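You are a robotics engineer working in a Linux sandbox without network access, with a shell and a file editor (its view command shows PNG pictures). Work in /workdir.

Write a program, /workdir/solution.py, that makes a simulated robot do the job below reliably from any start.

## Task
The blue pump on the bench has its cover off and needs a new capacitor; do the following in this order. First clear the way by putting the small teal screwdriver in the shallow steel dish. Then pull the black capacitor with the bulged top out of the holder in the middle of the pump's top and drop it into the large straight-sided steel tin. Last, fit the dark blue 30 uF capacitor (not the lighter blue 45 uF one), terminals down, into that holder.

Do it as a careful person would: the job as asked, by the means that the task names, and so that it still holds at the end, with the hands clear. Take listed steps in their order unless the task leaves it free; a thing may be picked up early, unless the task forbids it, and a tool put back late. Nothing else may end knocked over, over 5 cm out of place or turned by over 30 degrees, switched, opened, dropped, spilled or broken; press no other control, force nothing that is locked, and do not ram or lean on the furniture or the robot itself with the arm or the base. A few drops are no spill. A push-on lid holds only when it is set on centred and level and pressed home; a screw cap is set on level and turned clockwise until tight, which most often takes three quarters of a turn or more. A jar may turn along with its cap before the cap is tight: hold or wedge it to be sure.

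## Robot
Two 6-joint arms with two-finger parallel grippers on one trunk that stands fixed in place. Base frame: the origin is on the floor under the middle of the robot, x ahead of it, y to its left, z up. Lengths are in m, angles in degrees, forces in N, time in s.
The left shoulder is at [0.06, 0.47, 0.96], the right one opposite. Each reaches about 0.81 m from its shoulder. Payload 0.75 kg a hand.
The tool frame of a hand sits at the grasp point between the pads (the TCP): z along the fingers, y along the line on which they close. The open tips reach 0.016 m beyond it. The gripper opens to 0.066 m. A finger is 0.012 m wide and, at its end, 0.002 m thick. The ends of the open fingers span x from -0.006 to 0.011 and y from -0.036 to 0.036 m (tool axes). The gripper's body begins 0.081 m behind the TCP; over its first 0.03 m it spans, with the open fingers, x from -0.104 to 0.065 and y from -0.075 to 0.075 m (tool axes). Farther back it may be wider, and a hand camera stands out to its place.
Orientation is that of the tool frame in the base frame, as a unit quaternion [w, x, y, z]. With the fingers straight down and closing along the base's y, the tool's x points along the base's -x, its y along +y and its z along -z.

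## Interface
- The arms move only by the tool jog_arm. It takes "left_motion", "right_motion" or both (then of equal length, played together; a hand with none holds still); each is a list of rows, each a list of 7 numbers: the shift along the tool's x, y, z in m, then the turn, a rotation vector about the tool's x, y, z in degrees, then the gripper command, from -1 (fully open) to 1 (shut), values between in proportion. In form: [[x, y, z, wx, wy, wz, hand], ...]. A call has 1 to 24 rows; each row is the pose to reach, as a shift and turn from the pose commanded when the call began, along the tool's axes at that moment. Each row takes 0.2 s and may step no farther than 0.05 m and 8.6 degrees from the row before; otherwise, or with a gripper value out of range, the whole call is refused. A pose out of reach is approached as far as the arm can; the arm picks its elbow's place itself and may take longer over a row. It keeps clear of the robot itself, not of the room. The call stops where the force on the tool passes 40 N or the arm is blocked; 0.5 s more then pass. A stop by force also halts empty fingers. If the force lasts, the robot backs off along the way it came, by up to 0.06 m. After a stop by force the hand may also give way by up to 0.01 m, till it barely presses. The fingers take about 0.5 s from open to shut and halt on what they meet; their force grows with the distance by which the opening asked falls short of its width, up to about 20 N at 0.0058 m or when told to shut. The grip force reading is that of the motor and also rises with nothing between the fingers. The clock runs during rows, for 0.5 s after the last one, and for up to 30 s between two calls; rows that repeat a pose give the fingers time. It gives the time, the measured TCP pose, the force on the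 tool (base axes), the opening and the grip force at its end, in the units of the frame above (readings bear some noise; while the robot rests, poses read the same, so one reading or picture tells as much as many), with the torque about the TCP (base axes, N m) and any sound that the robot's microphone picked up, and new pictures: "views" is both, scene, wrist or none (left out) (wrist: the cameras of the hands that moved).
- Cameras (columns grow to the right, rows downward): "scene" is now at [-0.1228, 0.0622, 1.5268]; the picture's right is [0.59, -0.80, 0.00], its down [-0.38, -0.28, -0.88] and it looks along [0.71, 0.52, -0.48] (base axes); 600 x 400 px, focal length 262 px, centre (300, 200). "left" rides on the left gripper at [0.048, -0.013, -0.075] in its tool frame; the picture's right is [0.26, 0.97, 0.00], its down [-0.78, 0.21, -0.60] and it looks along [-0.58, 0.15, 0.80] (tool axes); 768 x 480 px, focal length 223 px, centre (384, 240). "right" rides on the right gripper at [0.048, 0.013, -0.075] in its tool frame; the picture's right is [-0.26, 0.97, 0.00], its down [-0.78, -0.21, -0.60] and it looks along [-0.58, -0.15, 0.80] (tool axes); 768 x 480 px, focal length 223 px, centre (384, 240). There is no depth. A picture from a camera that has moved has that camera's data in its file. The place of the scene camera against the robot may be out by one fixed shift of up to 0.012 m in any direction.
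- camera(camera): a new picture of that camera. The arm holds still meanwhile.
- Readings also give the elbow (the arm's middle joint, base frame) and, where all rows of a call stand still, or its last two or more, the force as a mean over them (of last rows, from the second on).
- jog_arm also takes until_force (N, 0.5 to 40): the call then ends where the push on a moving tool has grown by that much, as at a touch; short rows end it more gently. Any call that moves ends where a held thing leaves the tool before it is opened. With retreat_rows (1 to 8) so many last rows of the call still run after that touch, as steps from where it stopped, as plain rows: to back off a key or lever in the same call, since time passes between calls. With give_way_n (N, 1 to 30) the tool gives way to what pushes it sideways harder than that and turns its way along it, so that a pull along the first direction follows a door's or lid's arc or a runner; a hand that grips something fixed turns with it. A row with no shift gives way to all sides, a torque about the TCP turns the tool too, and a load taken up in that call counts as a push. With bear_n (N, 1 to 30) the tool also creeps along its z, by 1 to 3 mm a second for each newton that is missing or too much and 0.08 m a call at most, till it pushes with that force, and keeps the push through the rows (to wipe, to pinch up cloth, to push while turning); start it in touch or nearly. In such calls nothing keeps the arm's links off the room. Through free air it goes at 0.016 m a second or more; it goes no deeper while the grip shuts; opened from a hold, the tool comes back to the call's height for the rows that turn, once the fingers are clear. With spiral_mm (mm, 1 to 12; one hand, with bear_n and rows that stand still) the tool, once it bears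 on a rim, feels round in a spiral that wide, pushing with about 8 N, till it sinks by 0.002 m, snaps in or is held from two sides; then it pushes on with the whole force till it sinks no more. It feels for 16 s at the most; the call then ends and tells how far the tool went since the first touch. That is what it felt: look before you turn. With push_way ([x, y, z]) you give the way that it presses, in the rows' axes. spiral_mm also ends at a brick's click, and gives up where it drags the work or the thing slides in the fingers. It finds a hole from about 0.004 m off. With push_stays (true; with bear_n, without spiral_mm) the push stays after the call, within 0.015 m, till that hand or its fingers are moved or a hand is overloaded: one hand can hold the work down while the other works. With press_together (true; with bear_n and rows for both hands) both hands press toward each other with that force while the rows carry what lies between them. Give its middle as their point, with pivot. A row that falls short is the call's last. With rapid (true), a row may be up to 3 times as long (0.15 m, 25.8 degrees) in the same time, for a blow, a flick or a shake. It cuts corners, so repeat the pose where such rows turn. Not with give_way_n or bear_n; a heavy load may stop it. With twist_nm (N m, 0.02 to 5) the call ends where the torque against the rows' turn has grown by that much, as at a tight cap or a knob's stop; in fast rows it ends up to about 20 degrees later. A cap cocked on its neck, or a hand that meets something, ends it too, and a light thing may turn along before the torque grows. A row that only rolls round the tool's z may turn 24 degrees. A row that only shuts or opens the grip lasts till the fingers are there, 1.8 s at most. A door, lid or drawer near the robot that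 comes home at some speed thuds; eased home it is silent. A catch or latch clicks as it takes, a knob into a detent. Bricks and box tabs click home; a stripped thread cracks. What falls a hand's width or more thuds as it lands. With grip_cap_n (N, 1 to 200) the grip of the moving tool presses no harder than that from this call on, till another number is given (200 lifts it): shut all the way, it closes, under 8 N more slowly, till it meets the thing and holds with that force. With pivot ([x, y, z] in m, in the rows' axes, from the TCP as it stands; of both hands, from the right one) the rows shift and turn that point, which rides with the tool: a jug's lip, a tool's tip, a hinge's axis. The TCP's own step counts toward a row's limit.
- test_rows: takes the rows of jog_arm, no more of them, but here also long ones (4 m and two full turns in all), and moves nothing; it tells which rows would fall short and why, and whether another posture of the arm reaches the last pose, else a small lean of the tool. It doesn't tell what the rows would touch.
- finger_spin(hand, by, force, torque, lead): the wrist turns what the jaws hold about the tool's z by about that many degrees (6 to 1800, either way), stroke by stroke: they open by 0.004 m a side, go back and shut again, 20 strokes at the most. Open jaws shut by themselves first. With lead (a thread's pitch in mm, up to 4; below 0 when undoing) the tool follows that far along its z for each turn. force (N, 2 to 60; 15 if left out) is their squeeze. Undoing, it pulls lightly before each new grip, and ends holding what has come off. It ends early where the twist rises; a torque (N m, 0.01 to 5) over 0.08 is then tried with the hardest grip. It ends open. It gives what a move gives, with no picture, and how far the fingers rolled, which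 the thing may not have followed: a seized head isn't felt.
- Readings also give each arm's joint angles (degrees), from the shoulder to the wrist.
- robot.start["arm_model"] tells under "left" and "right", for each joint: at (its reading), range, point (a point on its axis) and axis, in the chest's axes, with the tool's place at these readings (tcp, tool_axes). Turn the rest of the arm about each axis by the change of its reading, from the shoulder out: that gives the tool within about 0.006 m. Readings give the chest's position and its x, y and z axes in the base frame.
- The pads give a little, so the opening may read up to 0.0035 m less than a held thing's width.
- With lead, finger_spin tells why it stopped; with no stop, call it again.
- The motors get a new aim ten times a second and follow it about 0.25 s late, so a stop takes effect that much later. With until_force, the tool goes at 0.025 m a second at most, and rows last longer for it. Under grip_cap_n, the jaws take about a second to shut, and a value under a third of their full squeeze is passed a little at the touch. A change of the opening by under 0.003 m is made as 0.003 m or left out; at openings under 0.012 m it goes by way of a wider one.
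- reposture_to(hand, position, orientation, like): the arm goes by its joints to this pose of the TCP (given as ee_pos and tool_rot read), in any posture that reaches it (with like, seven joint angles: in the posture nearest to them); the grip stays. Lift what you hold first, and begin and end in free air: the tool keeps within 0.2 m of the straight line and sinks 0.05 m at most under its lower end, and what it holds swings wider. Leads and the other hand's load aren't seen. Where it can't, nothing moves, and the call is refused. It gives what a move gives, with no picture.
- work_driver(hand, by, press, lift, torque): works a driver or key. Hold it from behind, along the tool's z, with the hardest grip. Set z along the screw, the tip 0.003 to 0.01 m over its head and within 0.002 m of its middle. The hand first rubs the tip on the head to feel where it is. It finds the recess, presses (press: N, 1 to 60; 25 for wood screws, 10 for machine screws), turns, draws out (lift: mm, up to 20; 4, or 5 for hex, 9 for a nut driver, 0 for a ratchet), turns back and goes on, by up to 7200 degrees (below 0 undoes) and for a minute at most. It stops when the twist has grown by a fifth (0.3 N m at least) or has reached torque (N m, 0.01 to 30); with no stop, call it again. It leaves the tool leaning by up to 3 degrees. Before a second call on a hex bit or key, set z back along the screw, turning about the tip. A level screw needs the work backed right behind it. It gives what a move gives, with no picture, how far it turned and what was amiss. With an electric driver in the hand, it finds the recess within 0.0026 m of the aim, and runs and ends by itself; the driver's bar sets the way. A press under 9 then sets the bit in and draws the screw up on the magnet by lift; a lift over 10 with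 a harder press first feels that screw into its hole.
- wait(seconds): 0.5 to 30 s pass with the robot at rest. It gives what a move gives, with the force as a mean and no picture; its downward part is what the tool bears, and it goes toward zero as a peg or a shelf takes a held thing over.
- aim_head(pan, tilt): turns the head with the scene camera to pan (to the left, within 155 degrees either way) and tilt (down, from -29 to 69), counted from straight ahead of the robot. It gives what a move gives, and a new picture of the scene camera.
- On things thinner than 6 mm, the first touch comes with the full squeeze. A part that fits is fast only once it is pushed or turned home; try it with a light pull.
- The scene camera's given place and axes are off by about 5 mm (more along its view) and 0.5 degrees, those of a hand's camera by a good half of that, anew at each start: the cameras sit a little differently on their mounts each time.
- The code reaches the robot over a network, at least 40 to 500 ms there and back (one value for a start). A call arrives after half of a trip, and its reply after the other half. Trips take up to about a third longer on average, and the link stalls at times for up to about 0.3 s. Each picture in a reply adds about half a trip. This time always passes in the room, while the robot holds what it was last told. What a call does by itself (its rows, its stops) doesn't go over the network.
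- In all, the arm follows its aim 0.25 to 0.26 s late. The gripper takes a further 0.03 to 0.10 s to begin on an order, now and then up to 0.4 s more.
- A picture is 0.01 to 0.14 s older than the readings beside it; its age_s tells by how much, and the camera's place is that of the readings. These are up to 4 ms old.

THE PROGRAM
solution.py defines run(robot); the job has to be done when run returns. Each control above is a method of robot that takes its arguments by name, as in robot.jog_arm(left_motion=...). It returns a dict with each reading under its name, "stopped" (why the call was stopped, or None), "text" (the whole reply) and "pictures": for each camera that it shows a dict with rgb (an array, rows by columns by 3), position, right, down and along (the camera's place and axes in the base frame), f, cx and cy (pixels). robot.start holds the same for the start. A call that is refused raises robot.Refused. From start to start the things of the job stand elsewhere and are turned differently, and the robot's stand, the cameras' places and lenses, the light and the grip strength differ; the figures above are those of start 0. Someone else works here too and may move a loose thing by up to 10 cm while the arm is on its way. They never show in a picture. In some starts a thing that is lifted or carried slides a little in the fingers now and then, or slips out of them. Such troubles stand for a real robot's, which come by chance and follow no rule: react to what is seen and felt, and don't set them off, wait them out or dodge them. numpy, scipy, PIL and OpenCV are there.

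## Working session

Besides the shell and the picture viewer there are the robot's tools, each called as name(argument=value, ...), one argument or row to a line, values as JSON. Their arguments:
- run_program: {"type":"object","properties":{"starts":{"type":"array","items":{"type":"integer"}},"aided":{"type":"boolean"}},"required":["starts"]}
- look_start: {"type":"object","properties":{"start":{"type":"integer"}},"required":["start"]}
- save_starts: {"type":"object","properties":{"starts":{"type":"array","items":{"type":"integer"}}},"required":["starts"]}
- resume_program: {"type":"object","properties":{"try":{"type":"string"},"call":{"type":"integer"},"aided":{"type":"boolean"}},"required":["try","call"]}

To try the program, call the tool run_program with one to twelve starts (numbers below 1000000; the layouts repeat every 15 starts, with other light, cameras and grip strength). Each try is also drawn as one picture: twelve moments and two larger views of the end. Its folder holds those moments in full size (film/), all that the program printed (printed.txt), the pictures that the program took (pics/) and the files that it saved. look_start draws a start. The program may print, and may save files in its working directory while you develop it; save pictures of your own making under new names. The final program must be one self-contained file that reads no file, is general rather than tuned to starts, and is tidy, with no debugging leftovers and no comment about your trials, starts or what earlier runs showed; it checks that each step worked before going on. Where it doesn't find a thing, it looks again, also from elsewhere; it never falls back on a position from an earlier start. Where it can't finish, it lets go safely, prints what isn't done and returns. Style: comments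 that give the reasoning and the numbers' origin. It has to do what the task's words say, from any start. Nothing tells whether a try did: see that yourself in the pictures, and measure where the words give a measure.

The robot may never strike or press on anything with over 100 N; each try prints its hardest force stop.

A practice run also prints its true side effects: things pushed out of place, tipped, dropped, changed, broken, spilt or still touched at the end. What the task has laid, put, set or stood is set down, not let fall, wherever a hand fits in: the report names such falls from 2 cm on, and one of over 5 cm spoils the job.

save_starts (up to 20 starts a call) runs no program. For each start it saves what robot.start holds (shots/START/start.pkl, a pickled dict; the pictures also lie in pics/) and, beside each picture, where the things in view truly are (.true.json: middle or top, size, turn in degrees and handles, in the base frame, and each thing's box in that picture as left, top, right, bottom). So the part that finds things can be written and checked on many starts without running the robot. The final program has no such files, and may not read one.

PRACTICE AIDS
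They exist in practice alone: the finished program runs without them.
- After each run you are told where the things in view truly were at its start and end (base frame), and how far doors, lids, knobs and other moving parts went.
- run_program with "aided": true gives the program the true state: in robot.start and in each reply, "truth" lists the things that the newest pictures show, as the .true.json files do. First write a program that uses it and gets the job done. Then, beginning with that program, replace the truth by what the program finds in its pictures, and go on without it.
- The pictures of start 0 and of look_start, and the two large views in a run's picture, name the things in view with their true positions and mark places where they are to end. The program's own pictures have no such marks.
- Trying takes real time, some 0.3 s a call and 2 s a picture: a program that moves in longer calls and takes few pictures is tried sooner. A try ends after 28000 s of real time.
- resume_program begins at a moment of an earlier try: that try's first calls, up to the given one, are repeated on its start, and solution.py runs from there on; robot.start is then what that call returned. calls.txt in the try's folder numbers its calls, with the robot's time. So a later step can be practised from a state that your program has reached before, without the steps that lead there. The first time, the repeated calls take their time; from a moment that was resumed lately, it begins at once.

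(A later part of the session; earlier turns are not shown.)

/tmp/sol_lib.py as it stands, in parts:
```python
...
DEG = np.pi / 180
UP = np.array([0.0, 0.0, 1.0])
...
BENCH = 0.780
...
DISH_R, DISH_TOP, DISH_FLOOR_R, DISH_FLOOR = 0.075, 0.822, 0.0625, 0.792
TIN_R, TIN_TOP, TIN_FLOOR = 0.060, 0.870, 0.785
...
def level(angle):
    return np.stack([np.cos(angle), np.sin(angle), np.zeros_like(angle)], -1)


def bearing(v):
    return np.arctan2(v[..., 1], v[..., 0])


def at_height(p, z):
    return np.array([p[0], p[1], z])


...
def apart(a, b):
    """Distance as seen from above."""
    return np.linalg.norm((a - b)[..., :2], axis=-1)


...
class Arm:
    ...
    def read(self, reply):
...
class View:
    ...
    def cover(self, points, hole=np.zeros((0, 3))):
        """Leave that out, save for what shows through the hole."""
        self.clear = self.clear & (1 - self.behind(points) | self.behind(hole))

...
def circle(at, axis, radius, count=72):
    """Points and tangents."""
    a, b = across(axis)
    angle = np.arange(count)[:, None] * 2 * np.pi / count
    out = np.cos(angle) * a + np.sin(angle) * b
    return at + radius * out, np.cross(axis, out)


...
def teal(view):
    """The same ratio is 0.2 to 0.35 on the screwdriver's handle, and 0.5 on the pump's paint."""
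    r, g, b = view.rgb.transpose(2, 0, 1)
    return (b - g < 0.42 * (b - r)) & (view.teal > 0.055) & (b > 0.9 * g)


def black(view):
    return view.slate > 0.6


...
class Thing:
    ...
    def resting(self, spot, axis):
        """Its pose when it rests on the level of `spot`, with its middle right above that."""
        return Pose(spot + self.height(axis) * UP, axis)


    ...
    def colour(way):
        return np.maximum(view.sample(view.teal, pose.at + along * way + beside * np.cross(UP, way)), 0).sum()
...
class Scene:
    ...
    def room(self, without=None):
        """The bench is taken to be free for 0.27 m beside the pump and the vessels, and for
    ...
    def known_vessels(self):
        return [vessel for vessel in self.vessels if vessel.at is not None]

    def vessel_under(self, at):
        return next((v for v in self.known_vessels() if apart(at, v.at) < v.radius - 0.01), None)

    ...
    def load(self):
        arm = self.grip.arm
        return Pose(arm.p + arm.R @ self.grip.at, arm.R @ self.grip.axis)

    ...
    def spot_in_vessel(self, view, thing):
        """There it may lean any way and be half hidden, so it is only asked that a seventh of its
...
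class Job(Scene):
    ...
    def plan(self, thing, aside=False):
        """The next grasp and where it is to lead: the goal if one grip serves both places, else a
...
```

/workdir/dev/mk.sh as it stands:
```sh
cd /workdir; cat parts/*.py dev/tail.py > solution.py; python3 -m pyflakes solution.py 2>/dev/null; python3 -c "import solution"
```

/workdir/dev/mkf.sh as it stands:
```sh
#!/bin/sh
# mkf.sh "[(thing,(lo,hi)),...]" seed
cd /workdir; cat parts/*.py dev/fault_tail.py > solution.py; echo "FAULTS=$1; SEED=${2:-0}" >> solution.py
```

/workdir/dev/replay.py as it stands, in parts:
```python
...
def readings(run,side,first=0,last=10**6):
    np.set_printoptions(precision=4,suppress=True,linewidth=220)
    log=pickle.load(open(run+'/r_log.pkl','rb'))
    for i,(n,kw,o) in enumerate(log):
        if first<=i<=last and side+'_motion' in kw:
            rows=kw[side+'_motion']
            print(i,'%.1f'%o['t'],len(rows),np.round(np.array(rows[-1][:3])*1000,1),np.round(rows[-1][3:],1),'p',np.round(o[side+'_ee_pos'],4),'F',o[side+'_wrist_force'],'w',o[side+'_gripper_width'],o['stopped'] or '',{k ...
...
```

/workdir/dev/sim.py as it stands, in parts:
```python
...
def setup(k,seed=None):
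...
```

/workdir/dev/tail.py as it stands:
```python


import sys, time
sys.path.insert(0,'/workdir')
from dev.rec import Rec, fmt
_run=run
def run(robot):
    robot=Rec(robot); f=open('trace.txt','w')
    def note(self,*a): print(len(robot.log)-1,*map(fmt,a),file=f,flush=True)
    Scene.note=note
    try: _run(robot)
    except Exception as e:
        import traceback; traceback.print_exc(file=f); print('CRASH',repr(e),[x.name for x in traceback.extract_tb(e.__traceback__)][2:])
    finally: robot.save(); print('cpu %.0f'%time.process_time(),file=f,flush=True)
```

```bash
cd /workdir && python3 - <<'E'
from dev.ed import sub
sub('70','''        pose = (thing.vessel and self.spot_in_vessel(view, thing)
                or self.spot_resting(view, thing, around, half, [DISH_FLOOR, TIN_FLOOR, BENCH]))
        if pose is None and thing.blade:
            # The thin handle may have rolled half out of sight behind a vessel.
            clear = view.clear
            for vessel in self.known_vessels():
                view.cover(np.vstack([circle(at_height(vessel.at, z), UP, vessel.radius)[0] for z in (BENCH, vessel.top)]))
            view.clear = view.clear | clear & thing.colour(view)
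            pose = self.spot_resting(view, thing, around, half, [BENCH])
        return pose
''','''        return (thing.vessel and self.spot_in_vessel(view, thing)
                or self.spot_resting(view, thing, around, half, [DISH_FLOOR, TIN_FLOOR, BENCH]))
''')
sub('70','''        # The black one mirrors what is round it, and so stands out less, least of all from steel.
        if pose is None or pose.fit < (0.6 if thing is not self.old else 0.42 if self.vessel_under(pose.at) else 0.55):
            return None
''','''        if pose is None or pose.fit < self.least_fit(thing, pose.at):
            return None
''')
sub('70','''    def spot_resting(self, view, thing, around, half, levels):
''','''    def least_fit(self, thing, at):
        """True sightings fit by 0.6 or more. But the black capacitor mirrors what is round it, most
        of all steel, and the thin handle may have rolled half out of sight behind a vessel."""
        if thing is self.old:
            return 0.42 if self.vessel_under(at) else 0.55
        return 0.33 if thing.blade and any(apart(at, v.at) < v.radius + 0.015 for v in self.known_vessels()) else 0.6

    def spot_resting(self, view, thing, around, half, levels):
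''')
sub('70','''            # The grey one among the spares, which stand 0.18 m farther back than the pump, passes for black.
            spare = thing is self.old and (pose.at - self.deck) @ room.back > 0.14
''','''            # The spares stand 0.18 m farther back than the pump. There, a grey one passes for black
            # and a light blue one for teal.
            spare = thing.vessel and (pose.at - self.deck) @ room.back > 0.14
''')
E
python3 -m dev.t75; cat > dev/t76.py <<'E'
from dev.sim import *
for k,h,hd,dish in ((0,[.416,.650],11,[.375,.585]),(8,[.4255,.6865],0,[.378,.617])):
    job,r=setup(k); job.driver.pose=job.driver.resting(at_height(h,BENCH),level(np.array(hd*DEG))); t=time.time()
    try:
        take,put=job.plan(job.driver); g=take.grip
        print(k,'hold %.3f'%(-(g.at-[.003,0,.0115])@g.axis),'tight'*g.tight,'yaw %d pitch %d'%(bearing(take.R[:,2])/DEG,np.arcsin(-take.R[2,2])/DEG),'%.1f+%.1f'%(take.cost,put.cost),put.site.final,time.time()-t)
    except Trouble as e: print(k,e)
E
python3 -m dev.t76
```

```text
32/0:27 dist 0.55 [0.45] along 4 across 0 hd 1 0.5s
32/0:33 dist 0.29 [0.12] - 0.4s
32/0:43 dist 0.57 [0.47] along 9 across -1 hd -3 0.3s
32/0:48 dist 0.59 [0.47] along 4 across -1 hd -11 0.3s
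32/0:53 dist 0.56 [0.48] along 7 across -0 hd -7 0.2s
32/0:55 dist 0.29 [0.08] - 0.5s
32/0:79 dist 0.43 [0.14] - 0.3s
32/0:81 dist 0.49 [0.11] - 0.3s
32/0:86 dist 0.53 [0.41] along 10 across -2 hd 157 0.3s
32/0:90 dist 0.39 [0.34] along 15 across -3 hd 5 0.3s
32/0:148 dist 0.55 [0.34] along 13 across -5 hd 161 0.3s
32/12:28 dist 0.34 [0.84] along 1 across 3 hd 0 0.5s
32/12:33 dist 0.24 [0.85] along 5 across 4 hd 4 0.8s
32/12:37 dist 0.17 [0.87] along 3 across -3 hd 4 0.4s
32/12:40 dist 0.12 [0.87] along 2 across 1 hd 4 0.3s
32/8:34 dist 0.28 [0.15] - 0.3s
32/8:41 dist 0.56 [0.36] along -8 across 1 hd 150 0.3s
32/8:46 dist 0.57 [0.05] - 0.3s
32/8:51 dist 0.56 [0.42] along -9 across -1 hd 168 0.2s
32/8:54 dist 0.29 [] - 0.2s
32/8:80 dist 0.32 [0.06] - 0.4s
32/8:87 dist 0.45 [0.83] along 4 across -8 hd -4 0.5s
32/8:92 dist 0.22 [0.59] along -7 across 1 hd -4 0.4s
32/8:132 dist 0.15 [0.73] along -4 across 1 hd -4 0.7s
32/8:134 dist 0.11 [0.8] along -5 across 0 hd -4 0.2s
32/8:148 dist 0.15 [0.87] along -4 across 1 hd -3 0.6s
32/8:151 dist 0.11 [0.88] along -3 across -1 hd -3 0.4s
0 hold 0.000  yaw 0 pitch 74 2.7+0.6 True 40.94919681549072
8 hold -0.014  yaw -5 pitch 85 3.4+1.7 True 55.55360794067383
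```

```bash
cd /workdir && sh dev/mk.sh && python3 -m dev.sim 3 14 | cut -c1-260; df -h /workdir | tail -1
```

```text
3 scr r 19/33>138/53 3.4+1.1 d0 g21[ 0 -3 -7] | bul l -24/35>42/35 0.7+0.1 via [0.37 0.13] | bul r 36/44>-59/44 0.8+0.8 d30 g26 | 30  r 72/35>36/35 1.1+0.2 via [0.37 0.16] | 30  l 42/31>-59/31 0.7+0.4 d0 g19[ -8   0 -12] out -0.19 rows 655 cpu 35
14 scr r 19/38>-47/48 3.2+0.8 d0 g25 | bul r 36/15>-59/31 3.5+1.4 d30 g2[ -2   2 -10] | 30  r 96/20>54/20 3.4+2.8 d0 g3[ -8   0 -12] out -0.16 rows 365 cpu 18
/dev/vda        252G   11G   71G  14% /
```

run_program(
  starts=[3,210,211,212,213,214,215,216],
  aided=true,
)

```text
start 3: the program ran to its end; ended at 274 s after 155 calls; force stops 0; side effects: none; picture: runs/033_start3/film.png
truly, at the start (base frame, m): small screwdriver middle [0.475, 0.021, 1.1], turned 180.0 degrees; nut dish middle [0.365, -0.116, 0.801], turned -84.0 degrees; bulged capacitor middle [0.52, 0.07, 1.094], turned 130.0 degrees; scrap tin middle [0.403, -0.315, 0.825], turned 131.0 degrees; new dark blue thirty microfarad capacitor middle [0.567, -0.152, 0.822], turned 26.0 degrees; vice jaw middle [0.42, -0.705, 0.85], slid to 0.0 (shut 0.0, open 0.08); blue pump cord middle [0.569, 0.25, 0.897]
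truly, at the end (base frame, m): small screwdriver middle [0.364, -0.115, 0.801], turned 144.0 degrees; nut dish middle [0.365, -0.116, 0.801], turned -84.0 degrees; bulged capacitor middle [0.399, -0.308, 0.829], turned 30.0 degrees; scrap tin middle [0.403, -0.315, 0.825], turned 131.0 degrees; new dark blue thirty microfarad capacitor middle [0.521, 0.071, 1.091], turned -92.0 degrees; blue pump capacitor holder top [0.52, 0.07, 1.049], turned 90.0 degrees; blue pump plug middle [0.456, 0.45, 0.95], turned 90.0 degrees; oil jug middle [0.502, 0.55, 0.838], turned 90.0 degrees; blue pump cord middle [0.569, 0.25, 0.897]; vice jaw middle [0.42, -0.705, 0.85], slid to 0.0 (shut 0.0, open 0.08)
truly, parts that move: vice jaw slides from 0 (shut) to 80 (open) mm: 0 at the start, 0 to 0 on the way, 0 at the end; blue pump impeller turns from 0 (shut) to 360 (open) degrees: 0 at the start, 0 to 0 on the way, -0 at the end; orange breaker lever turns from -32 (shut) to 32 (open) degrees: -32 at the start, -32 to -32 on the way, -32 at the end; inner race of the new bearing turns from 0 (shut) to 360 (open) degrees: -0 at the start, -0 to -0 on the way, -0 at the end
Trying again, as the right arm was stopped in row 3 (right hand): the held thing left the tool; the commanded pose is now the measured one.
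All three steps are done.

start 210: the program ran to its end; ended at 161 s after 92 calls; force stops 0; side effects: none; picture: runs/033_start210/film.png
truly, at the start (base frame, m): small screwdriver middle [0.321, 0.775, 1.1], turned -135.0 degrees; nut dish middle [0.375, 0.585, 0.801], turned -53.0 degrees; bulged capacitor middle [0.318, 0.841, 1.094], turned 175.0 degrees; scrap tin middle [0.53, 0.479, 0.825], turned -46.0 degrees; new dark blue thirty microfarad capacitor middle [0.532, 0.788, 0.822], turned -93.0 degrees; blue submersible pump middle [0.292, 0.87, 0.947], turned 135.0 degrees; blue pump cord middle [0.226, 1.003, 0.897]; blue pump plug middle [0.005, 1.065, 0.95], turned 135.0 degrees
truly, at the end (base frame, m): small screwdriver middle [0.374, 0.586, 0.801], turned -72.0 degrees; nut dish middle [0.375, 0.585, 0.801], turned -53.0 degrees; bulged capacitor middle [0.529, 0.478, 0.829], turned 18.0 degrees; scrap tin middle [0.53, 0.479, 0.825], turned -46.0 degrees; new dark blue thirty microfarad capacitor middle [0.317, 0.843, 1.091], turned -91.0 degrees; blue pump capacitor holder top [0.318, 0.841, 1.049], turned 135.0 degrees
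truly, parts that move: vice jaw slides from 0 (shut) to 80 (open) mm: 0 at the start, 0 to 0 on the way, 0 at the end; vice screw bar turns from 0 (shut) to 200 (open) degrees: -0 at the start, -0 to -0 on the way, -0 at the end; blue pump impeller turns from 0 (shut) to 360 (open) degrees: -0 at the start, -0 to -0 on the way, -0 at the end; inner race of the new bearing turns from 0 (shut) to 360 (open) degrees: -0 at the start, -0 to -0 on the way, -0 at the end
All three steps are done.

start 211: the program ran to its end; ended at 281 s after 166 calls; force stops 0; side effects: none; picture: runs/033_start211/film.png
truly, at the start (base frame, m): small screwdriver middle [0.475, 0.021, 1.1], turned 180.0 degrees; nut dish middle [0.379, -0.133, 0.801], turned 3.0 degrees; bulged capacitor middle [0.52, 0.07, 1.094], turned 130.0 degrees; scrap tin middle [0.406, -0.333, 0.825], turned -50.0 degrees; new dark blue thirty microfarad capacitor middle [0.556, -0.172, 0.822], turned 130.0 degrees; vice jaw middle [0.42, -0.705, 0.85], slid to 0.0 (shut 0.0, open 0.08); blue pump cord middle [0.569, 0.25, 0.897]
truly, at the end (base frame, m): small screwdriver middle [0.378, -0.13, 0.801], turned 137.0 degrees; nut dish middle [0.379, -0.133, 0.801], turned 3.0 degrees; bulged capacitor middle [0.404, -0.332, 0.829], turned 87.0 degrees; scrap tin middle [0.406, -0.333, 0.825], turned -50.0 degrees; new dark blue thirty microfarad capacitor middle [0.521, 0.068, 1.091], turned -17.0 degrees; blue pump capacitor holder top [0.52, 0.07, 1.049], turned 90.0 degrees; blue pump plug middle [0.456, 0.45, 0.95], turned 90.0 degrees; oil jug middle [0.502, 0.55, 0.838], turned 90.0 degrees; blue pump cord middle [0.569, 0.25, 0.897]; vice jaw middle [0.42, -0.705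, 0.85], slid to 0.0 (shut 0.0, open 0.08)
truly, parts that move: vice jaw slides from 0 (shut) to 80 (open) mm: 0 at the start, 0 to 0 on the way, 0 at the end; blue pump impeller turns from 0 (shut) to 360 (open) degrees: 0 at the start, 0 to 0 on the way, 0 at the end; orange breaker lever turns from -32 (shut) to 32 (open) degrees: -32 at the start, -32 to -32 on the way, -32 at the end; inner race of the new bearing turns from 0 (shut) to 360 (open) degrees: -0 at the start, -0 to -0 on the way, -0 at the end
All three steps are done.

start 212: the program ran to its end; ended at 204 s after 139 calls; force stops 0; side effects: none; picture: runs/033_start212/film.png
truly, at the start (base frame, m): small screwdriver middle [0.475, 0.121, 1.1], turned 180.0 degrees; nut dish middle [0.385, -0.02, 0.801], turned 90.0 degrees; bulged capacitor middle [0.52, 0.17, 1.094], turned 130.0 degrees; scrap tin middle [0.388, -0.198, 0.825], turned 20.0 degrees; new dark blue thirty microfarad capacitor middle [0.566, -0.114, 0.822], turned 161.0 degrees; vice jaw middle [0.42, -0.605, 0.85], slid to 0.0 (shut 0.0, open 0.08); blue pump cord middle [0.569, 0.35, 0.897]; vice screw bar middle [0.42, -0.68, 0.826], turned to -0.0 degrees (shut 0.0, open 200.0); blue submersible pump middle [0.522, 0.209, 0.947], turned 90.0 degrees
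truly, at the end (base frame, m): small screwdriver middle [0.385, -0.021, 0.801], turned 144.0 degrees; nut dish middle [0.385, -0.02, 0.801], turned 90.0 degrees; bulged capacitor middle [0.399, -0.206, 0.829], turned 106.0 degrees; scrap tin middle [0.388, -0.198, 0.825], turned 20.0 degrees; new dark blue thirty microfarad capacitor middle [0.52, 0.17, 1.091], turned 132.0 degrees; blue pump plug middle [0.456, 0.55, 0.95], turned 90.0 degrees; blue pump cord middle [0.569, 0.35, 0.897]; vice jaw middle [0.42, -0.605, 0.85], slid to 0.0 (shut 0.0, open 0.08); blue submersible pump middle [0.522, 0.209, 0.947], turned 90.0 degrees; oil jug middle [0.502, 0.65, 0.838], turned 90.0 degrees; vice screw bar middle [0.42, -0.68, 0.826], turned to -0.0 degrees (shut 0.0, open 200.0)
truly, parts that move: vice jaw slides from 0 (shut) to 80 (open) mm: 0 at the start, 0 to 0 on the way, 0 at the end; vice screw bar turns from 0 (shut) to 200 (open) degrees: -0 at the start, -0 to -0 on the way, -0 at the end; blue pump impeller turns from 0 (shut) to 360 (open) degrees: 0 at the start, 0 to 0 on the way, -0 at the end; inner race of the new bearing turns from 0 (shut) to 360 (open) degrees: -0 at the start, -0 to -0 on the way, -0 at the end
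All three steps are done.

start 213: the program ran to its end; ended at 369 s after 172 calls; force stops 0; side effects: none; picture: runs/033_start213/film.png
truly, at the start (base frame, m): small screwdriver middle [0.475, 0.021, 1.1], turned 180.0 degrees; nut dish middle [0.365, -0.116, 0.801], turned -84.0 degrees; bulged capacitor middle [0.52, 0.07, 1.094], turned 130.0 degrees; scrap tin middle [0.403, -0.315, 0.825], turned 131.0 degrees; new dark blue thirty microfarad capacitor middle [0.567, -0.152, 0.822], turned 26.0 degrees; vice jaw middle [0.42, -0.705, 0.85], slid to 0.0 (shut 0.0, open 0.08); blue pump cord middle [0.569, 0.25, 0.897]
truly, at the end (base frame, m): small screwdriver middle [0.366, -0.121, 0.801], turned 144.0 degrees; nut dish middle [0.365, -0.116, 0.801], turned -84.0 degrees; bulged capacitor middle [0.398, -0.31, 0.829], turned 26.0 degrees; scrap tin middle [0.403, -0.315, 0.825], turned 131.0 degrees; new dark blue thirty microfarad capacitor middle [0.52, 0.07, 1.091], turned -68.0 degrees; blue pump plug middle [0.456, 0.45, 0.95], turned 90.0 degrees; oil jug middle [0.502, 0.55, 0.838], turned 90.0 degrees; blue pump cord middle [0.569, 0.25, 0.897]; vice jaw middle [0.42, -0.705, 0.85], slid to 0.0 (shut 0.0, open 0.08)
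truly, parts that move: vice jaw slides from 0 (shut) to 80 (open) mm: 0 at the start, 0 to 0 on the way, 0 at the end; blue pump impeller turns from 0 (shut) to 360 (open) degrees: 0 at the start, 0 to 0 on the way, 0 at the end; orange breaker lever turns from -32 (shut) to 32 (open) degrees: -32 at the start, -32 to -32 on the way, -32 at the end; inner race of the new bearing turns from 0 (shut) to 360 (open) degrees: -0 at the start, -0 to -0 on the way, -0 at the end
Trying again, as the left arm was stopped in row 1 (left hand): the held thing left the tool; the commanded pose is now the measured one.
All three steps are done.

start 214: the program ran to its end; ended at 152 s after 106 calls; force stops 0; side effects: none; picture: runs/033_start214/film.png
truly, at the start (base frame, m): small screwdriver middle [0.525, 0.221, 1.1], turned 180.0 degrees; nut dish middle [0.435, 0.08, 0.801], turned 90.0 degrees; bulged capacitor middle [0.57, 0.27, 1.094], turned 130.0 degrees; scrap tin middle [0.476, -0.132, 0.825], turned -96.0 degrees; new dark blue thirty microfarad capacitor middle [0.575, 0.133, 0.822], turned 116.0 degrees; vice jaw middle [0.47, -0.505, 0.85], slid to 0.0 (shut 0.0, open 0.08); vice screw bar middle [0.47, -0.58, 0.826], turned to -0.0 degrees (shut 0.0, open 200.0); blue submersible pump middle [0.572, 0.309, 0.947], turned 90.0 degrees; blue pump cord middle [0.619, 0.45, 0.897]
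truly, at the end (base frame, m): small screwdriver middle [0.432, 0.075, 0.801], turned 175.0 degrees; nut dish middle [0.435, 0.08, 0.801], turned 90.0 degrees; bulged capacitor middle [0.472, -0.107, 0.832], turned 25.0 degrees; scrap tin middle [0.475, -0.128, 0.825], turned -96.0 degrees; new dark blue thirty microfarad capacitor middle [0.569, 0.269, 1.091], turned 49.0 degrees; vice jaw middle [0.47, -0.505, 0.85], slid to 0.0 (shut 0.0, open 0.08); blue pump cord middle [0.619, 0.45, 0.897]; blue submersible pump middle [0.572, 0.309, 0.947], turned 90.0 degrees; vice screw bar middle [0.47, -0.58, 0.826], turned to -0.0 degrees (shut 0.0, open 200.0)
truly, parts that move: vice jaw slides from 0 (shut) to 80 (open) mm: 0 at the start, 0 to 0 on the way, 0 at the end; vice screw bar turns from 0 (shut) to 200 (open) degrees: -0 at the start, -0 to -0 on the way, -0 at the end; blue pump impeller turns from 0 (shut) to 360 (open) degrees: -0 at the start, -0 to -0 on the way, -0 at the end; inner race of the new bearing turns from 0 (shut) to 360 (open) degrees: -0 at the start, -0 to -0 on the way, -0 at the end
Trying again, as the screwdriver has moved.
All three steps are done.

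start 215: the program ran to its end; ended at 250 s after 125 calls; force stops 0; side effects: none; picture: runs/033_start215/film.png
truly, at the start (base frame, m): small screwdriver middle [0.321, 0.775, 1.1], turned -135.0 degrees; nut dish middle [0.344, 0.594, 0.801], turned -47.0 degrees; bulged capacitor middle [0.318, 0.841, 1.094], turned 175.0 degrees; scrap tin middle [0.522, 0.502, 0.825], turned -53.0 degrees; new dark blue thirty microfarad capacitor middle [0.503, 0.655, 0.822], turned 116.0 degrees; blue submersible pump middle [0.292, 0.87, 0.947], turned 135.0 degrees; blue pump cord middle [0.226, 1.003, 0.897]; blue pump plug middle [0.005, 1.065, 0.95], turned 135.0 degrees
truly, at the end (base frame, m): small screwdriver middle [0.346, 0.594, 0.801], turned -79.0 degrees; nut dish middle [0.344, 0.594, 0.801], turned -47.0 degrees; bulged capacitor middle [0.544, 0.502, 0.832], turned 48.0 degrees; scrap tin middle [0.522, 0.502, 0.825], turned -53.0 degrees; new dark blue thirty microfarad capacitor middle [0.317, 0.841, 1.091], turned 129.0 degrees
truly, parts that move: vice jaw slides from 0 (shut) to 80 (open) mm: 0 at the start, 0 to 0 on the way, 0 at the end; blue pump impeller turns from 0 (shut) to 360 (open) degrees: 0 at the start, 0 to 0 on the way, 0 at the end
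All three steps are done.

start 216: the program ran to its end; ended at 191 s after 123 calls; force stops 1, the hardest at 40 N; side effects: none; picture: runs/033_start216/film.png
truly, at the start (base frame, m): small screwdriver middle [0.525, 0.171, 1.1], turned 180.0 degrees; nut dish middle [0.459, 0.029, 0.801], turned -93.0 degrees; bulged capacitor middle [0.57, 0.22, 1.094], turned 130.0 degrees; scrap tin middle [0.419, -0.146, 0.825], turned 70.0 degrees; new dark blue thirty microfarad capacitor middle [0.608, 0.075, 0.822], turned -82.0 degrees; vice jaw middle [0.47, -0.555, 0.85], slid to 0.0 (shut 0.0, open 0.08); vice screw bar middle [0.47, -0.63, 0.826], turned to -0.0 degrees (shut 0.0, open 200.0); blue pump cord middle [0.619, 0.4, 0.897]; blue submersible pump middle [0.572, 0.259, 0.947], turned 90.0 degrees
truly, at the end (base frame, m): small screwdriver middle [0.459, 0.027, 0.801], turned 166.0 degrees; nut dish middle [0.459, 0.029, 0.801], turned -93.0 degrees; bulged capacitor middle [0.442, -0.154, 0.832], turned 69.0 degrees; scrap tin middle [0.42, -0.146, 0.825], turned 71.0 degrees; new dark blue thirty microfarad capacitor middle [0.569, 0.219, 1.091], turned -160.0 degrees; vice jaw middle [0.47, -0.555, 0.85], slid to 0.0 (shut 0.0, open 0.08); blue pump cord middle [0.619, 0.4, 0.897]; blue submersible pump middle [0.572, 0.259, 0.947], turned 90.0 degrees; vice screw bar middle [0.47, -0.63, 0.826], turned to -0.0 degrees (shut 0.0, open 200.0)
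truly, parts that move: vice jaw slides from 0 (shut) to 80 (open) mm: 0 at the start, 0 to 0 on the way, 0 at the end; vice screw bar turns from 0 (shut) to 200 (open) degrees: -0 at the start, -0 to -0 on the way, -0 at the end; blue pump impeller turns from 0 (shut) to 360 (open) degrees: 0 at the start, 0 to 0 on the way, -0 at the end
Trying again, as the left arm was stopped in row 3 (left hand): the held thing left the tool; the commanded pose is now the measured one.
Trying again, as the left arm was stopped in row 1 (left hand): the force on the tool passed its limit at 40 N (the readings are from after the stop); the commanded pose is now the measured one.
All three steps are done.
```

```bash
cd /workdir && cat > dev/ends.py <<'E'
"""The last hand picture of each run, side by side."""
import glob,sys,os,cv2,numpy as np
ims=[]
for run in sorted(glob.glob('/workdir/runs/'+sys.argv[1]+'_*')):
    f=sorted(p for p in glob.glob(run+'/pics/*.png') if 'scene' not in p)[-1]
    a=cv2.resize(cv2.imread(f)[0:330,170:600],(300,230),interpolation=cv2.INTER_AREA); cv2.putText(a,run.split('start')[-1],(3,16),0,.6,(0,255,0),2); ims.append(a)
while len(ims)%4: ims.append(np.zeros_like(ims[0]))
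cv2.imwrite('/workdir/pics/m.png',np.vstack([np.hstack(ims[i:i+4]) for i in range(0,len(ims),4)]))
E
python3 dev/ends.py 033; grep -n trouble runs/033_start216/trace.txt | cut -c1-80; python3 - <<'E'
from dev.replay import *
import re
n=[int(l.split()[0]) for l in open('runs/033_start216/trace.txt') if 'force on the tool' in l][0]
readings('runs/033_start216','left',n-7,n+3)
E
```

```text
37:44 trouble the left arm was stopped in row 3 (left hand): the held thing left
49:61 trouble the left arm was stopped in row 1 (left hand): the force on the to
54 89.9 1 [-10.9  -3.    3.6] [-0.2 -0.6 -0.6 -0.8] p [0.568  0.2302 1.1279] F [-0.1, 0.1, 6.1] w 0.0609  
55 91.6 4 [0. 0. 0.] [0. 0. 0. 1.] p [0.5686 0.2307 1.1275] F [-1.3, 1.8, 5.2] w 0.0394  
56 92.8 3 [ 43.5   3.5 -30. ] [-0.1  2.2  0.8  1. ] p [0.5689 0.2307 1.1532] F [-1.7, 0.5, -10.0] w 0.0394  
58 94.4 3 [13.1  2.9  0.5] [-0.7 -1.7 -0.2  1. ] p [0.5671 0.2279 1.1841] F [-17.3, 7.5, -11.6] w 0.0394  
59 96.4 5 [ 106.9    4.6 -118.9] [-1.1  0.   1.1  1. ] p [0.5237 0.2544 1.3358] F [-19.3, 4.6, -23.0] w 0.0394  
60 100.3 15 [-185.1  390.5  307.7] [-35.4  -0.   19.6   1. ] p [ 0.4286 -0.1646  1.0218] F [-20.6, 26.8, -5.6] w 0.0391  
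61 101.6 1 [-7.3 -3.1 -1.6] [ 0.6  2.  -0.4  1. ] p [ 0.4296 -0.1632  0.9835] F [-5.8, 5.8, -1.2] w 0.0391 stopped in row 1 (left hand): the force on the tool passed its limit at 40 N (the readings are from after the stop); the commanded pose is now the measured one 
62 103.4 5 [ 36.7   2.7 -19.7] [-0.8 -0.5  0.1  1. ] p [ 0.4282 -0.1639  1.0301] F [-14.3, 19.1, -3.5] w 0.0391  
63 104.5 2 [-12.   -0.8   4.3] [1.1 3.  0.3 1. ] p [ 0.4284 -0.164   0.9855] F [23.7, -30.1, -1.8] w 0.0391  
```

View /workdir/pics/m.png

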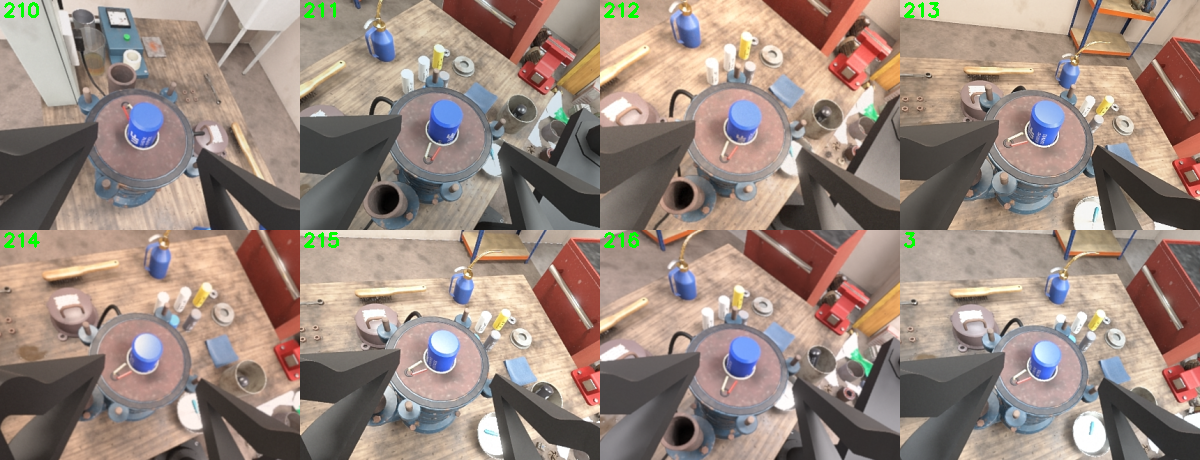

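```bash
cd /workdir && python3 - <<'E'
import pickle,glob,os,numpy as np
np.set_printoptions(precision=3,suppress=True,linewidth=200)
for run in sorted(glob.glob('runs/0[23]*')):
    if not os.path.exists(run+'/printed.txt') or 'limit' not in open(run+'/printed.txt').read() and 'blocked' not in open(run+'/printed.txt').read(): continue
    if not os.path.exists(run+'/r_log.pkl'): continue
    log=pickle.load(open(run+'/r_log.pkl','rb')); prev=None
    for i,(n,kw,o) in enumerate(log):
        for s in ('left','right'):
            if s+'_motion' in kw:
                if o['stopped'] and 'left the tool' not in o['stopped'] and 'FAULT' not in o['stopped']:
                    print(run[5:],i,s,np.array(o[s+'_ee_pos']),'elbow',o[s+'_joint angles'][3],'w',o[s+'_gripper_width'],'Fprev %.0f'%np.linalg.norm(prev[s+'_wrist_force']),'F %.0f'%np.linalg.norm(o[s+'_wrist_force']),o['stopped'][12:60])
                prev=o
E
```

```text
021_start9 60 left [0.47  0.798 1.082] elbow 36.0 w 0.0626 Fprev 25 F 38 ow 5 (left hand): the force on the tool passed i
021_start9 61 left [0.49  0.8   1.054] elbow 44.2 w 0.063 Fprev 38 F 18 ow 4 (left hand): the force on the tool passed i
021_start9 62 left [0.494 0.809 1.016] elbow 46.3 w 0.0612 Fprev 18 F 11 ow 4 (left hand): the force on the tool passed i
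021_start9 64 left [0.496 0.818 1.018] elbow 40.4 w 0.0619 Fprev 30 F 30 ow 4 (left hand): the force on the tool passed i
021_start9 65 left [0.497 0.819 1.02 ] elbow 42.2 w 0.0619 Fprev 30 F 29 ow 3 (left hand): the force on the tool passed i
021_start9 66 left [0.498 0.82  1.022] elbow 50.4 w 0.0619 Fprev 29 F 12 ow 3 (left hand): the force on the tool passed i
021_start9 68 left [0.495 0.823 1.016] elbow 40.9 w 0.0619 Fprev 33 F 16 ow 4 (left hand): the force on the tool passed i
021_start9 69 left [0.496 0.82  1.022] elbow 48.2 w 0.0619 Fprev 16 F 28 ow 3 (left hand): the force on the tool passed i
021_start9 71 left [0.494 0.82  1.02 ] elbow 43.1 w 0.0619 Fprev 33 F 30 ow 4 (left hand): the force on the tool passed i
021_start9 72 left [0.497 0.82  1.022] elbow 53.0 w 0.0612 Fprev 30 F 13 ow 3 (left hand): the force on the tool passed i
021_start9 74 left [0.496 0.818 1.02 ] elbow 49.1 w 0.0616 Fprev 32 F 26 ow 4 (left hand): the force on the tool passed i
023_start1 13 left [0.449 0.033 1.122] elbow 61.6 w 0.0315 Fprev 30 F 8 ow 1 (left hand): the force on the tool passed i
023_start14 21 right [ 0.508 -0.036  1.116] elbow 44.3 w 0.0086 Fprev 9 F 27 ow 3 (right hand): the force on the tool passed 
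023_start14 22 right [ 0.508 -0.036  1.116] elbow 44.4 w 0.0086 Fprev 27 F 6 ow 3 (right hand): the force on the tool passed 
023_start14 23 right [ 0.508 -0.036  1.116] elbow 44.9 w 0.0086 Fprev 6 F 25 ow 3 (right hand): the force on the tool passed 
023_start14 24 right [ 0.506 -0.037  1.117] elbow 43.5 w 0.0095 Fprev 25 F 11 ow 3 (right hand): the force on the tool passed 
023_start14 25 right [ 0.506 -0.037  1.115] elbow 46.8 w 0.0097 Fprev 11 F 13 ow 2 (right hand): the force on the tool passed 
023_start4 20 left [0.498 0.21  1.118] elbow 65.0 w 0.0086 Fprev 20 F 18 ow 2 (left hand): the force on the tool passed i
023_start4 21 left [0.5   0.207 1.125] elbow 58.6 w 0.0 Fprev 18 F 26 ow 4 (left hand): the force on the tool passed i
023_start8 21 left [0.321 0.755 1.118] elbow 93.1 w 0.0079 Fprev 38 F 3 ow 2 (left hand): the force on the tool passed i
023_start8 22 left [0.322 0.757 1.119] elbow 88.8 w 0.0076 Fprev 3 F 16 ow 5 (left hand): the force on the tool passed i
023_start8 23 left [0.321 0.753 1.13 ] elbow 86.4 w 0.0 Fprev 16 F 6 ow 2 (left hand): the force on the tool passed i
026_start12 27 left [0.487 0.121 1.107] elbow 63.1 w 0.0319 Fprev 33 F 5 ow 1 (left hand): the force on the tool passed i
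029_start9 100 left [0.594 0.048 0.832] elbow 35.4 w 0.0395 Fprev 11 F 5 ow 2 (left hand): the force on the tool passed i
030_start6 76 left [ 0.559 -0.03   1.022] elbow 30.9 w 0.0466 Fprev 8 F 19 ow 18 (left hand): the force on the tool passed 
030_start6 77 left [ 0.551 -0.019  1.049] elbow 31.0 w 0.0 Fprev 19 F 23 ow 3 (left hand): the force on the tool passed i
030_start6 79 left [ 0.543 -0.02   1.042] elbow 33.4 w 0.0609 Fprev 23 F 32 ow 4 (left hand): the force on the tool passed i
032_start3 49 left [0.446 0.021 1.127] elbow 49.1 w 0.0219 Fprev 19 F 17 ow 2 (left hand): the force on the tool passed i
033_start216 61 left [ 0.43  -0.163  0.984] elbow 41.1 w 0.0391 Fprev 34 F 8 ow 1 (left hand): the force on the tool passed i
```

```bash
cd /workdir && cp -r parts parts_v9 && sh dev/mkf.sh "[(1,(0.06,0.40))]" 2
```

```text
(no output)
```

run_program(
  starts=[217,218,219,220,221,222,223,224],
  aided=true,
)

```text
start 217: the program ran to its end; ended at 198 s after 109 calls; force stops 0; side effects: none; picture: runs/034_start217/film.png
truly, at the start (base frame, m): small screwdriver middle [0.392, 0.705, 1.1], turned -135.0 degrees; nut dish middle [0.428, 0.541, 0.801], turned 135.0 degrees; bulged capacitor middle [0.389, 0.771, 1.094], turned 175.0 degrees; scrap tin middle [0.604, 0.417, 0.825], turned -47.0 degrees; new dark blue thirty microfarad capacitor middle [0.576, 0.675, 0.822], turned -158.0 degrees; blue submersible pump middle [0.363, 0.8, 0.947], turned 135.0 degrees
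truly, at the end (base frame, m): small screwdriver middle [0.426, 0.539, 0.801], turned -78.0 degrees; nut dish middle [0.428, 0.541, 0.801], turned 135.0 degrees; bulged capacitor middle [0.619, 0.412, 0.825], turned -101.0 degrees; scrap tin middle [0.605, 0.416, 0.825], turned -47.0 degrees; new dark blue thirty microfarad capacitor middle [0.389, 0.771, 1.091], turned -156.0 degrees; blue pump capacitor holder top [0.389, 0.771, 1.049], turned 135.0 degrees; blue submersible pump middle [0.363, 0.8, 0.947], turned 135.0 degrees
truly, parts that move: vice jaw slides from 0 (shut) to 80 (open) mm: 0 at the start, 0 to 0 on the way, 0 at the end; vice screw bar turns from 0 (shut) to 200 (open) degrees: -0 at the start, -0 to -0 on the way, -0 at the end; blue pump impeller turns from 0 (shut) to 360 (open) degrees: 0 at the start, 0 to 0 on the way, 0 at the end; inner race of the new bearing turns from 0 (shut) to 360 (open) degrees: -0 at the start, -0 to -0 on the way, -0 at the end
FAULTS [(1, 0.067)]
Trying again, as the left arm was stopped: FAULT.
All three steps are done.

start 218: the program ran to its end; ended at 158 s after 119 calls; force stops 0; side effects: none; picture: runs/034_start218/film.png
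truly, at the start (base frame, m): small screwdriver middle [0.321, 0.775, 1.1], turned -135.0 degrees; nut dish middle [0.378, 0.617, 0.801], turned 61.0 degrees; bulged capacitor middle [0.318, 0.841, 1.094], turned 175.0 degrees; scrap tin middle [0.478, 0.453, 0.825], turned 165.0 degrees; new dark blue thirty microfarad capacitor middle [0.615, 0.694, 0.822], turned -110.0 degrees; blue submersible pump middle [0.292, 0.87, 0.947], turned 135.0 degrees
truly, at the end (base frame, m): small screwdriver middle [0.378, 0.613, 0.801], turned -102.0 degrees; nut dish middle [0.378, 0.617, 0.801], turned 61.0 degrees; bulged capacitor middle [0.481, 0.454, 0.829], turned 14.0 degrees; scrap tin middle [0.478, 0.453, 0.825], turned 165.0 degrees; new dark blue thirty microfarad capacitor middle [0.318, 0.842, 1.091], turned -85.0 degrees; blue pump capacitor holder top [0.318, 0.841, 1.049], turned 135.0 degrees
truly, parts that move: blue pump impeller turns from 0 (shut) to 360 (open) degrees: 0 at the start, 0 to 0 on the way, 0 at the end; vice jaw slides from 0 (shut) to 80 (open) mm: 0 at the start, 0 to 0 on the way, 0 at the end; inner race of the new bearing turns from 0 (shut) to 360 (open) degrees: -0 at the start, -0 to -0 on the way, -0 at the end
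FAULTS [(1, 0.074)]
Trying again, as the left arm was stopped in row 3 (left hand): the held thing left the tool; the commanded pose is now the measured one.
Trying again, as the left arm was stopped: FAULT.
All three steps are done.

start 219: the program ran to its end; ended at 509 s after 228 calls; force stops 0; side effects: none; picture: runs/034_start219/film.png
truly, at the start (base frame, m): small screwdriver middle [0.475, 0.221, 1.1], turned 180.0 degrees; nut dish middle [0.369, 0.075, 0.801], turned -165.0 degrees; bulged capacitor middle [0.52, 0.27, 1.094], turned 130.0 degrees; scrap tin middle [0.399, -0.112, 0.825], turned 71.0 degrees; new dark blue thirty microfarad capacitor middle [0.568, 0.01, 0.822], turned -115.0 degrees; vice jaw middle [0.42, -0.505, 0.85], slid to 0.0 (shut 0.0, open 0.08); vice screw bar middle [0.42, -0.58, 0.826], turned to -0.0 degrees (shut 0.0, open 200.0); blue submersible pump middle [0.522, 0.309, 0.947], turned 90.0 degrees; blue pump cord middle [0.569, 0.45, 0.897]
truly, at the end (base frame, m): small screwdriver middle [0.371, 0.072, 0.801], turned 156.0 degrees; nut dish middle [0.369, 0.075, 0.801], turned -165.0 degrees; bulged capacitor middle [0.389, -0.111, 0.804], turned 62.0 degrees; scrap tin middle [0.393, -0.108, 0.825], turned 71.0 degrees; new dark blue thirty microfarad capacitor middle [0.52, 0.27, 1.091], turned 85.0 degrees; blue pump cord middle [0.569, 0.45, 0.897]; blue submersible pump middle [0.522, 0.309, 0.947], turned 90.0 degrees; vice jaw middle [0.42, -0.505, 0.85], slid to 0.0 (shut 0.0, open 0.08); vice screw bar middle [0.42, -0.58, 0.826], turned to -0.0 degrees (shut 0.0, open 200.0)
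truly, parts that move: vice jaw slides from 0 (shut) to 80 (open) mm: 0 at the start, 0 to 0 on the way, 0 at the end; vice screw bar turns from 0 (shut) to 200 (open) degrees: -0 at the start, -0 to -0 on the way, -0 at the end; blue pump impeller turns from 0 (shut) to 360 (open) degrees: 0 at the start, 0 to 0 on the way, 0 at the end; inner race of the new bearing turns from 0 (shut) to 360 (open) degrees: -0 at the start, -0 to -0 on the way, -0 at the end
FAULTS [(1, 0.184)]
Trying again, as the left arm was stopped: FAULT.
Trying again, as the left arm was stopped in row 1 (left hand): the held thing left the tool; the commanded pose is now the measured one.
Trying again, as the bulged capacitor has moved.
Trying again, as the left arm was stopped in row 1 (left hand): the held thing left the tool; the commanded pose is now the measured one.
Trying again, as the bulged capacitor has moved.
Trying again, as the left arm was stopped in row 4 (left hand): the held thing left the tool; the commanded pose is now the measured one.
Trying again, as the left arm was stopped in row 1 (left hand): the held thing left the tool; the commanded pose is now the measured one.
Trying again, as the 30 uF capacitor has moved.
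All three steps are done.

start 220: the program ran to its end; ended at 425 s after 202 calls; force stops 0; side effects: none; picture: runs/034_start220/film.png
truly, at the start (base frame, m): small screwdriver middle [0.463, 0.775, 1.1], turned -135.0 degrees; nut dish middle [0.522, 0.632, 0.801], turned -49.0 degrees; bulged capacitor middle [0.46, 0.841, 1.094], turned 175.0 degrees; scrap tin middle [0.647, 0.5, 0.825], turned -162.0 degrees; new dark blue thirty microfarad capacitor middle [0.712, 0.759, 0.822], turned -161.0 degrees; blue submersible pump middle [0.433, 0.87, 0.947], turned 135.0 degrees; blue pump cord middle [0.367, 1.003, 0.897]
truly, at the end (base frame, m): small screwdriver middle [0.521, 0.64, 0.801], turned -121.0 degrees; nut dish middle [0.522, 0.632, 0.801], turned -49.0 degrees; bulged capacitor middle [0.653, 0.922, 0.8], turned 168.0 degrees; scrap tin middle [0.647, 0.5, 0.825], turned -162.0 degrees; new dark blue thirty microfarad capacitor middle [0.712, 0.759, 0.822], turned -161.0 degrees
truly, parts that move: blue pump impeller turns from 0 (shut) to 360 (open) degrees: 0 at the start, 0 to 0 on the way, 0 at the end; vice jaw slides from 0 (shut) to 80 (open) mm: 0 at the start, 0 to 0 on the way, 0 at the end; vice screw bar turns from 0 (shut) to 200 (open) degrees: -0 at the start, -0 to -0 on the way, -0 at the end
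FAULTS [(1, 0.261)]
Trying again, as the left arm was stopped: FAULT.
Trying again, as the search did not find the bulged capacitor.
Trying again, as the search did not find the bulged capacitor.
Trying again, as the search did not find the bulged capacitor.
Not done: drop the bulged capacitor into the tin; fit the 30 uF capacitor.

start 221: the program ran to its end; ended at 550 s after 234 calls; force stops 0; side effects: none; picture: runs/034_start221/film.png
truly, at the start (base frame, m): small screwdriver middle [0.392, 0.705, 1.1], turned -135.0 degrees; nut dish middle [0.45, 0.559, 0.801], turned -144.0 degrees; bulged capacitor middle [0.389, 0.771, 1.094], turned 175.0 degrees; scrap tin middle [0.559, 0.373, 0.825], turned -20.0 degrees; new dark blue thirty microfarad capacitor middle [0.593, 0.651, 0.822], turned 101.0 degrees; blue submersible pump middle [0.363, 0.8, 0.947], turned 135.0 degrees
truly, at the end (base frame, m): small screwdriver middle [0.448, 0.558, 0.801], turned -91.0 degrees; nut dish middle [0.45, 0.559, 0.801], turned -144.0 degrees; scrap tin middle [0.559, 0.373, 0.825], turned -20.0 degrees; new dark blue thirty microfarad capacitor middle [0.593, 0.651, 0.822], turned 101.0 degrees; blue submersible pump middle [0.363, 0.8, 0.947], turned 135.0 degrees
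truly, parts that move: blue pump impeller turns from 0 (shut) to 360 (open) degrees: 0 at the start, 0 to 0 on the way, 0 at the end; vice jaw slides from 0 (shut) to 80 (open) mm: 0 at the start, 0 to 0 on the way, 0 at the end; vice screw bar turns from 0 (shut) to 200 (open) degrees: -0 at the start, -0 to -0 on the way, -0 at the end
FAULTS [(1, 0.278)]
Trying again, as the left arm was stopped: FAULT.
Trying again, as the bulged capacitor is not where it was.
Trying again, as the search did not find the bulged capacitor.
Trying again, as the search did not find the bulged capacitor.
Trying again, as the search did not find the bulged capacitor.
Not done: drop the bulged capacitor into the tin; fit the 30 uF capacitor.

start 222: the program ran to its end; ended at 227 s after 113 calls; force stops 0; side effects: none; picture: runs/034_start222/film.png
truly, at the start (base frame, m): small screwdriver middle [0.475, 0.121, 1.1], turned 180.0 degrees; nut dish middle [0.393, -0.057, 0.801], turned 72.0 degrees; bulged capacitor middle [0.52, 0.17, 1.094], turned 130.0 degrees; scrap tin middle [0.421, -0.231, 0.825], turned 91.0 degrees; new dark blue thirty microfarad capacitor middle [0.541, -0.017, 0.822], turned 43.0 degrees; vice jaw middle [0.42, -0.605, 0.85], slid to 0.0 (shut 0.0, open 0.08); blue pump cord middle [0.569, 0.35, 0.897]; vice screw bar middle [0.42, -0.68, 0.826], turned to -0.0 degrees (shut 0.0, open 200.0); blue submersible pump middle [0.522, 0.209, 0.947], turned 90.0 degrees
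truly, at the end (base frame, m): small screwdriver middle [0.395, -0.057, 0.801], turned 138.0 degrees; nut dish middle [0.393, -0.057, 0.801], turned 72.0 degrees; bulged capacitor middle [0.499, 0.019, 0.8], turned -179.0 degrees; scrap tin middle [0.421, -0.231, 0.825], turned 91.0 degrees; new dark blue thirty microfarad capacitor middle [0.519, 0.171, 1.091], turned 41.0 degrees; blue pump cord middle [0.569, 0.35, 0.897]; vice jaw middle [0.42, -0.605, 0.85], slid to 0.0 (shut 0.0, open 0.08); oil jug middle [0.502, 0.65, 0.838], turned 90.0 degrees; blue submersible pump middle [0.522, 0.209, 0.947], turned 90.0 degrees; vice screw bar middle [0.42, -0.68, 0.826], turned to -0.0 degrees (shut 0.0, open 200.0)
truly, parts that move: vice jaw slides from 0 (shut) to 80 (open) mm: 0 at the start, 0 to 0 on the way, 0 at the end; vice screw bar turns from 0 (shut) to 200 (open) degrees: -0 at the start, -0 to -0 on the way, -0 at the end; blue pump impeller turns from 0 (shut) to 360 (open) degrees: 0 at the start, 0 to 0 on the way, 0 at the end; inner race of the new bearing turns from 0 (shut) to 360 (open) degrees: -0 at the start, -0 to -0 on the way, -0 at the end
FAULTS [(1, 0.344)]
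Trying again, as the left arm was stopped: FAULT.
All three steps are done.

start 223: the program ran to its end; ended at 185 s after 122 calls; force stops 0; side effects: none; picture: runs/034_start223/film.png
truly, at the start (base frame, m): nut dish middle [0.449, 0.627, 0.801], turned -125.0 degrees; scrap tin middle [0.587, 0.503, 0.825], turned -107.0 degrees; new dark blue thirty microfarad capacitor middle [0.649, 0.692, 0.822], turned -93.0 degrees
truly, at the end (base frame, m): small screwdriver middle [0.452, 0.628, 0.801], turned -78.0 degrees; nut dish middle [0.449, 0.627, 0.801], turned -125.0 degrees; bulged capacitor middle [0.588, 0.502, 0.829], turned 145.0 degrees; scrap tin middle [0.587, 0.503, 0.825], turned -107.0 degrees; new dark blue thirty microfarad capacitor middle [0.389, 0.842, 1.091], turned -3.0 degrees; blue pump capacitor holder top [0.389, 0.841, 1.049], turned 135.0 degrees
truly, parts that move: blue pump impeller turns from 0 (shut) to 360 (open) degrees: -0 at the start, -0 to -0 on the way, -0 at the end; vice jaw slides from 0 (shut) to 80 (open) mm: 0 at the start, 0 to 0 on the way, 0 at the end; inner race of the new bearing turns from 0 (shut) to 360 (open) degrees: -0 at the start, -0 to -0 on the way, -0 at the end; vice screw bar turns from 0 (shut) to 200 (open) degrees: -0 at the start, -0 to -0 on the way, -0 at the end
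FAULTS [(1, 0.352)]
Trying again, as a move was refused: row 15 steps farther than a row can; nothing moved.
All three steps are done.

start 224: the program ran to its end; ended at 531 s after 294 calls; force stops 1, the hardest at 40 N; side effects: none; picture: runs/034_start224/film.png
truly, at the start (base frame, m): small screwdriver middle [0.525, -0.029, 1.1], turned 180.0 degrees; nut dish middle [0.444, -0.159, 0.801], turned 179.0 degrees; bulged capacitor middle [0.57, 0.02, 1.094], turned 130.0 degrees; scrap tin middle [0.458, -0.349, 0.825], turned 105.0 degrees; new dark blue thirty microfarad capacitor middle [0.586, -0.268, 0.822], turned -76.0 degrees
truly, at the end (base frame, m): small screwdriver middle [0.446, -0.156, 0.801], turned 132.0 degrees; nut dish middle [0.444, -0.159, 0.801], turned 179.0 degrees; bulged capacitor middle [0.457, -0.351, 0.829], turned 61.0 degrees; scrap tin middle [0.458, -0.349, 0.825], turned 105.0 degrees; new dark blue thirty microfarad capacitor middle [0.57, 0.021, 1.091], turned 124.0 degrees; blue pump plug middle [0.506, 0.4, 0.95], turned 90.0 degrees; oil jug middle [0.552, 0.5, 0.838], turned 90.0 degrees
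truly, parts that move: blue pump impeller turns from 0 (shut) to 360 (open) degrees: 0 at the start, 0 to 0 on the way, 0 at the end; orange breaker lever turns from -32 (shut) to 32 (open) degrees: -32 at the start, -32 to -32 on the way, -32 at the end; vice jaw slides from 0 (shut) to 80 (open) mm: 0 at the start, 0 to 0 on the way, 0 at the end; inner race of the new bearing turns from 0 (shut) to 360 (open) degrees: -0 at the start, -0 to -0 on the way, -0 at the end
FAULTS [(1, 0.095)]
Trying again, as the right arm was stopped: FAULT.
Trying again, as the bulged capacitor has moved.
Trying again, as the right arm was stopped in row 5 (right hand): the force on the tool passed its limit at 40 N (the readings are from after the stop); the commanded pose is now the measured one.
Trying again, as a pose is out of reach.
All three steps are done.
```

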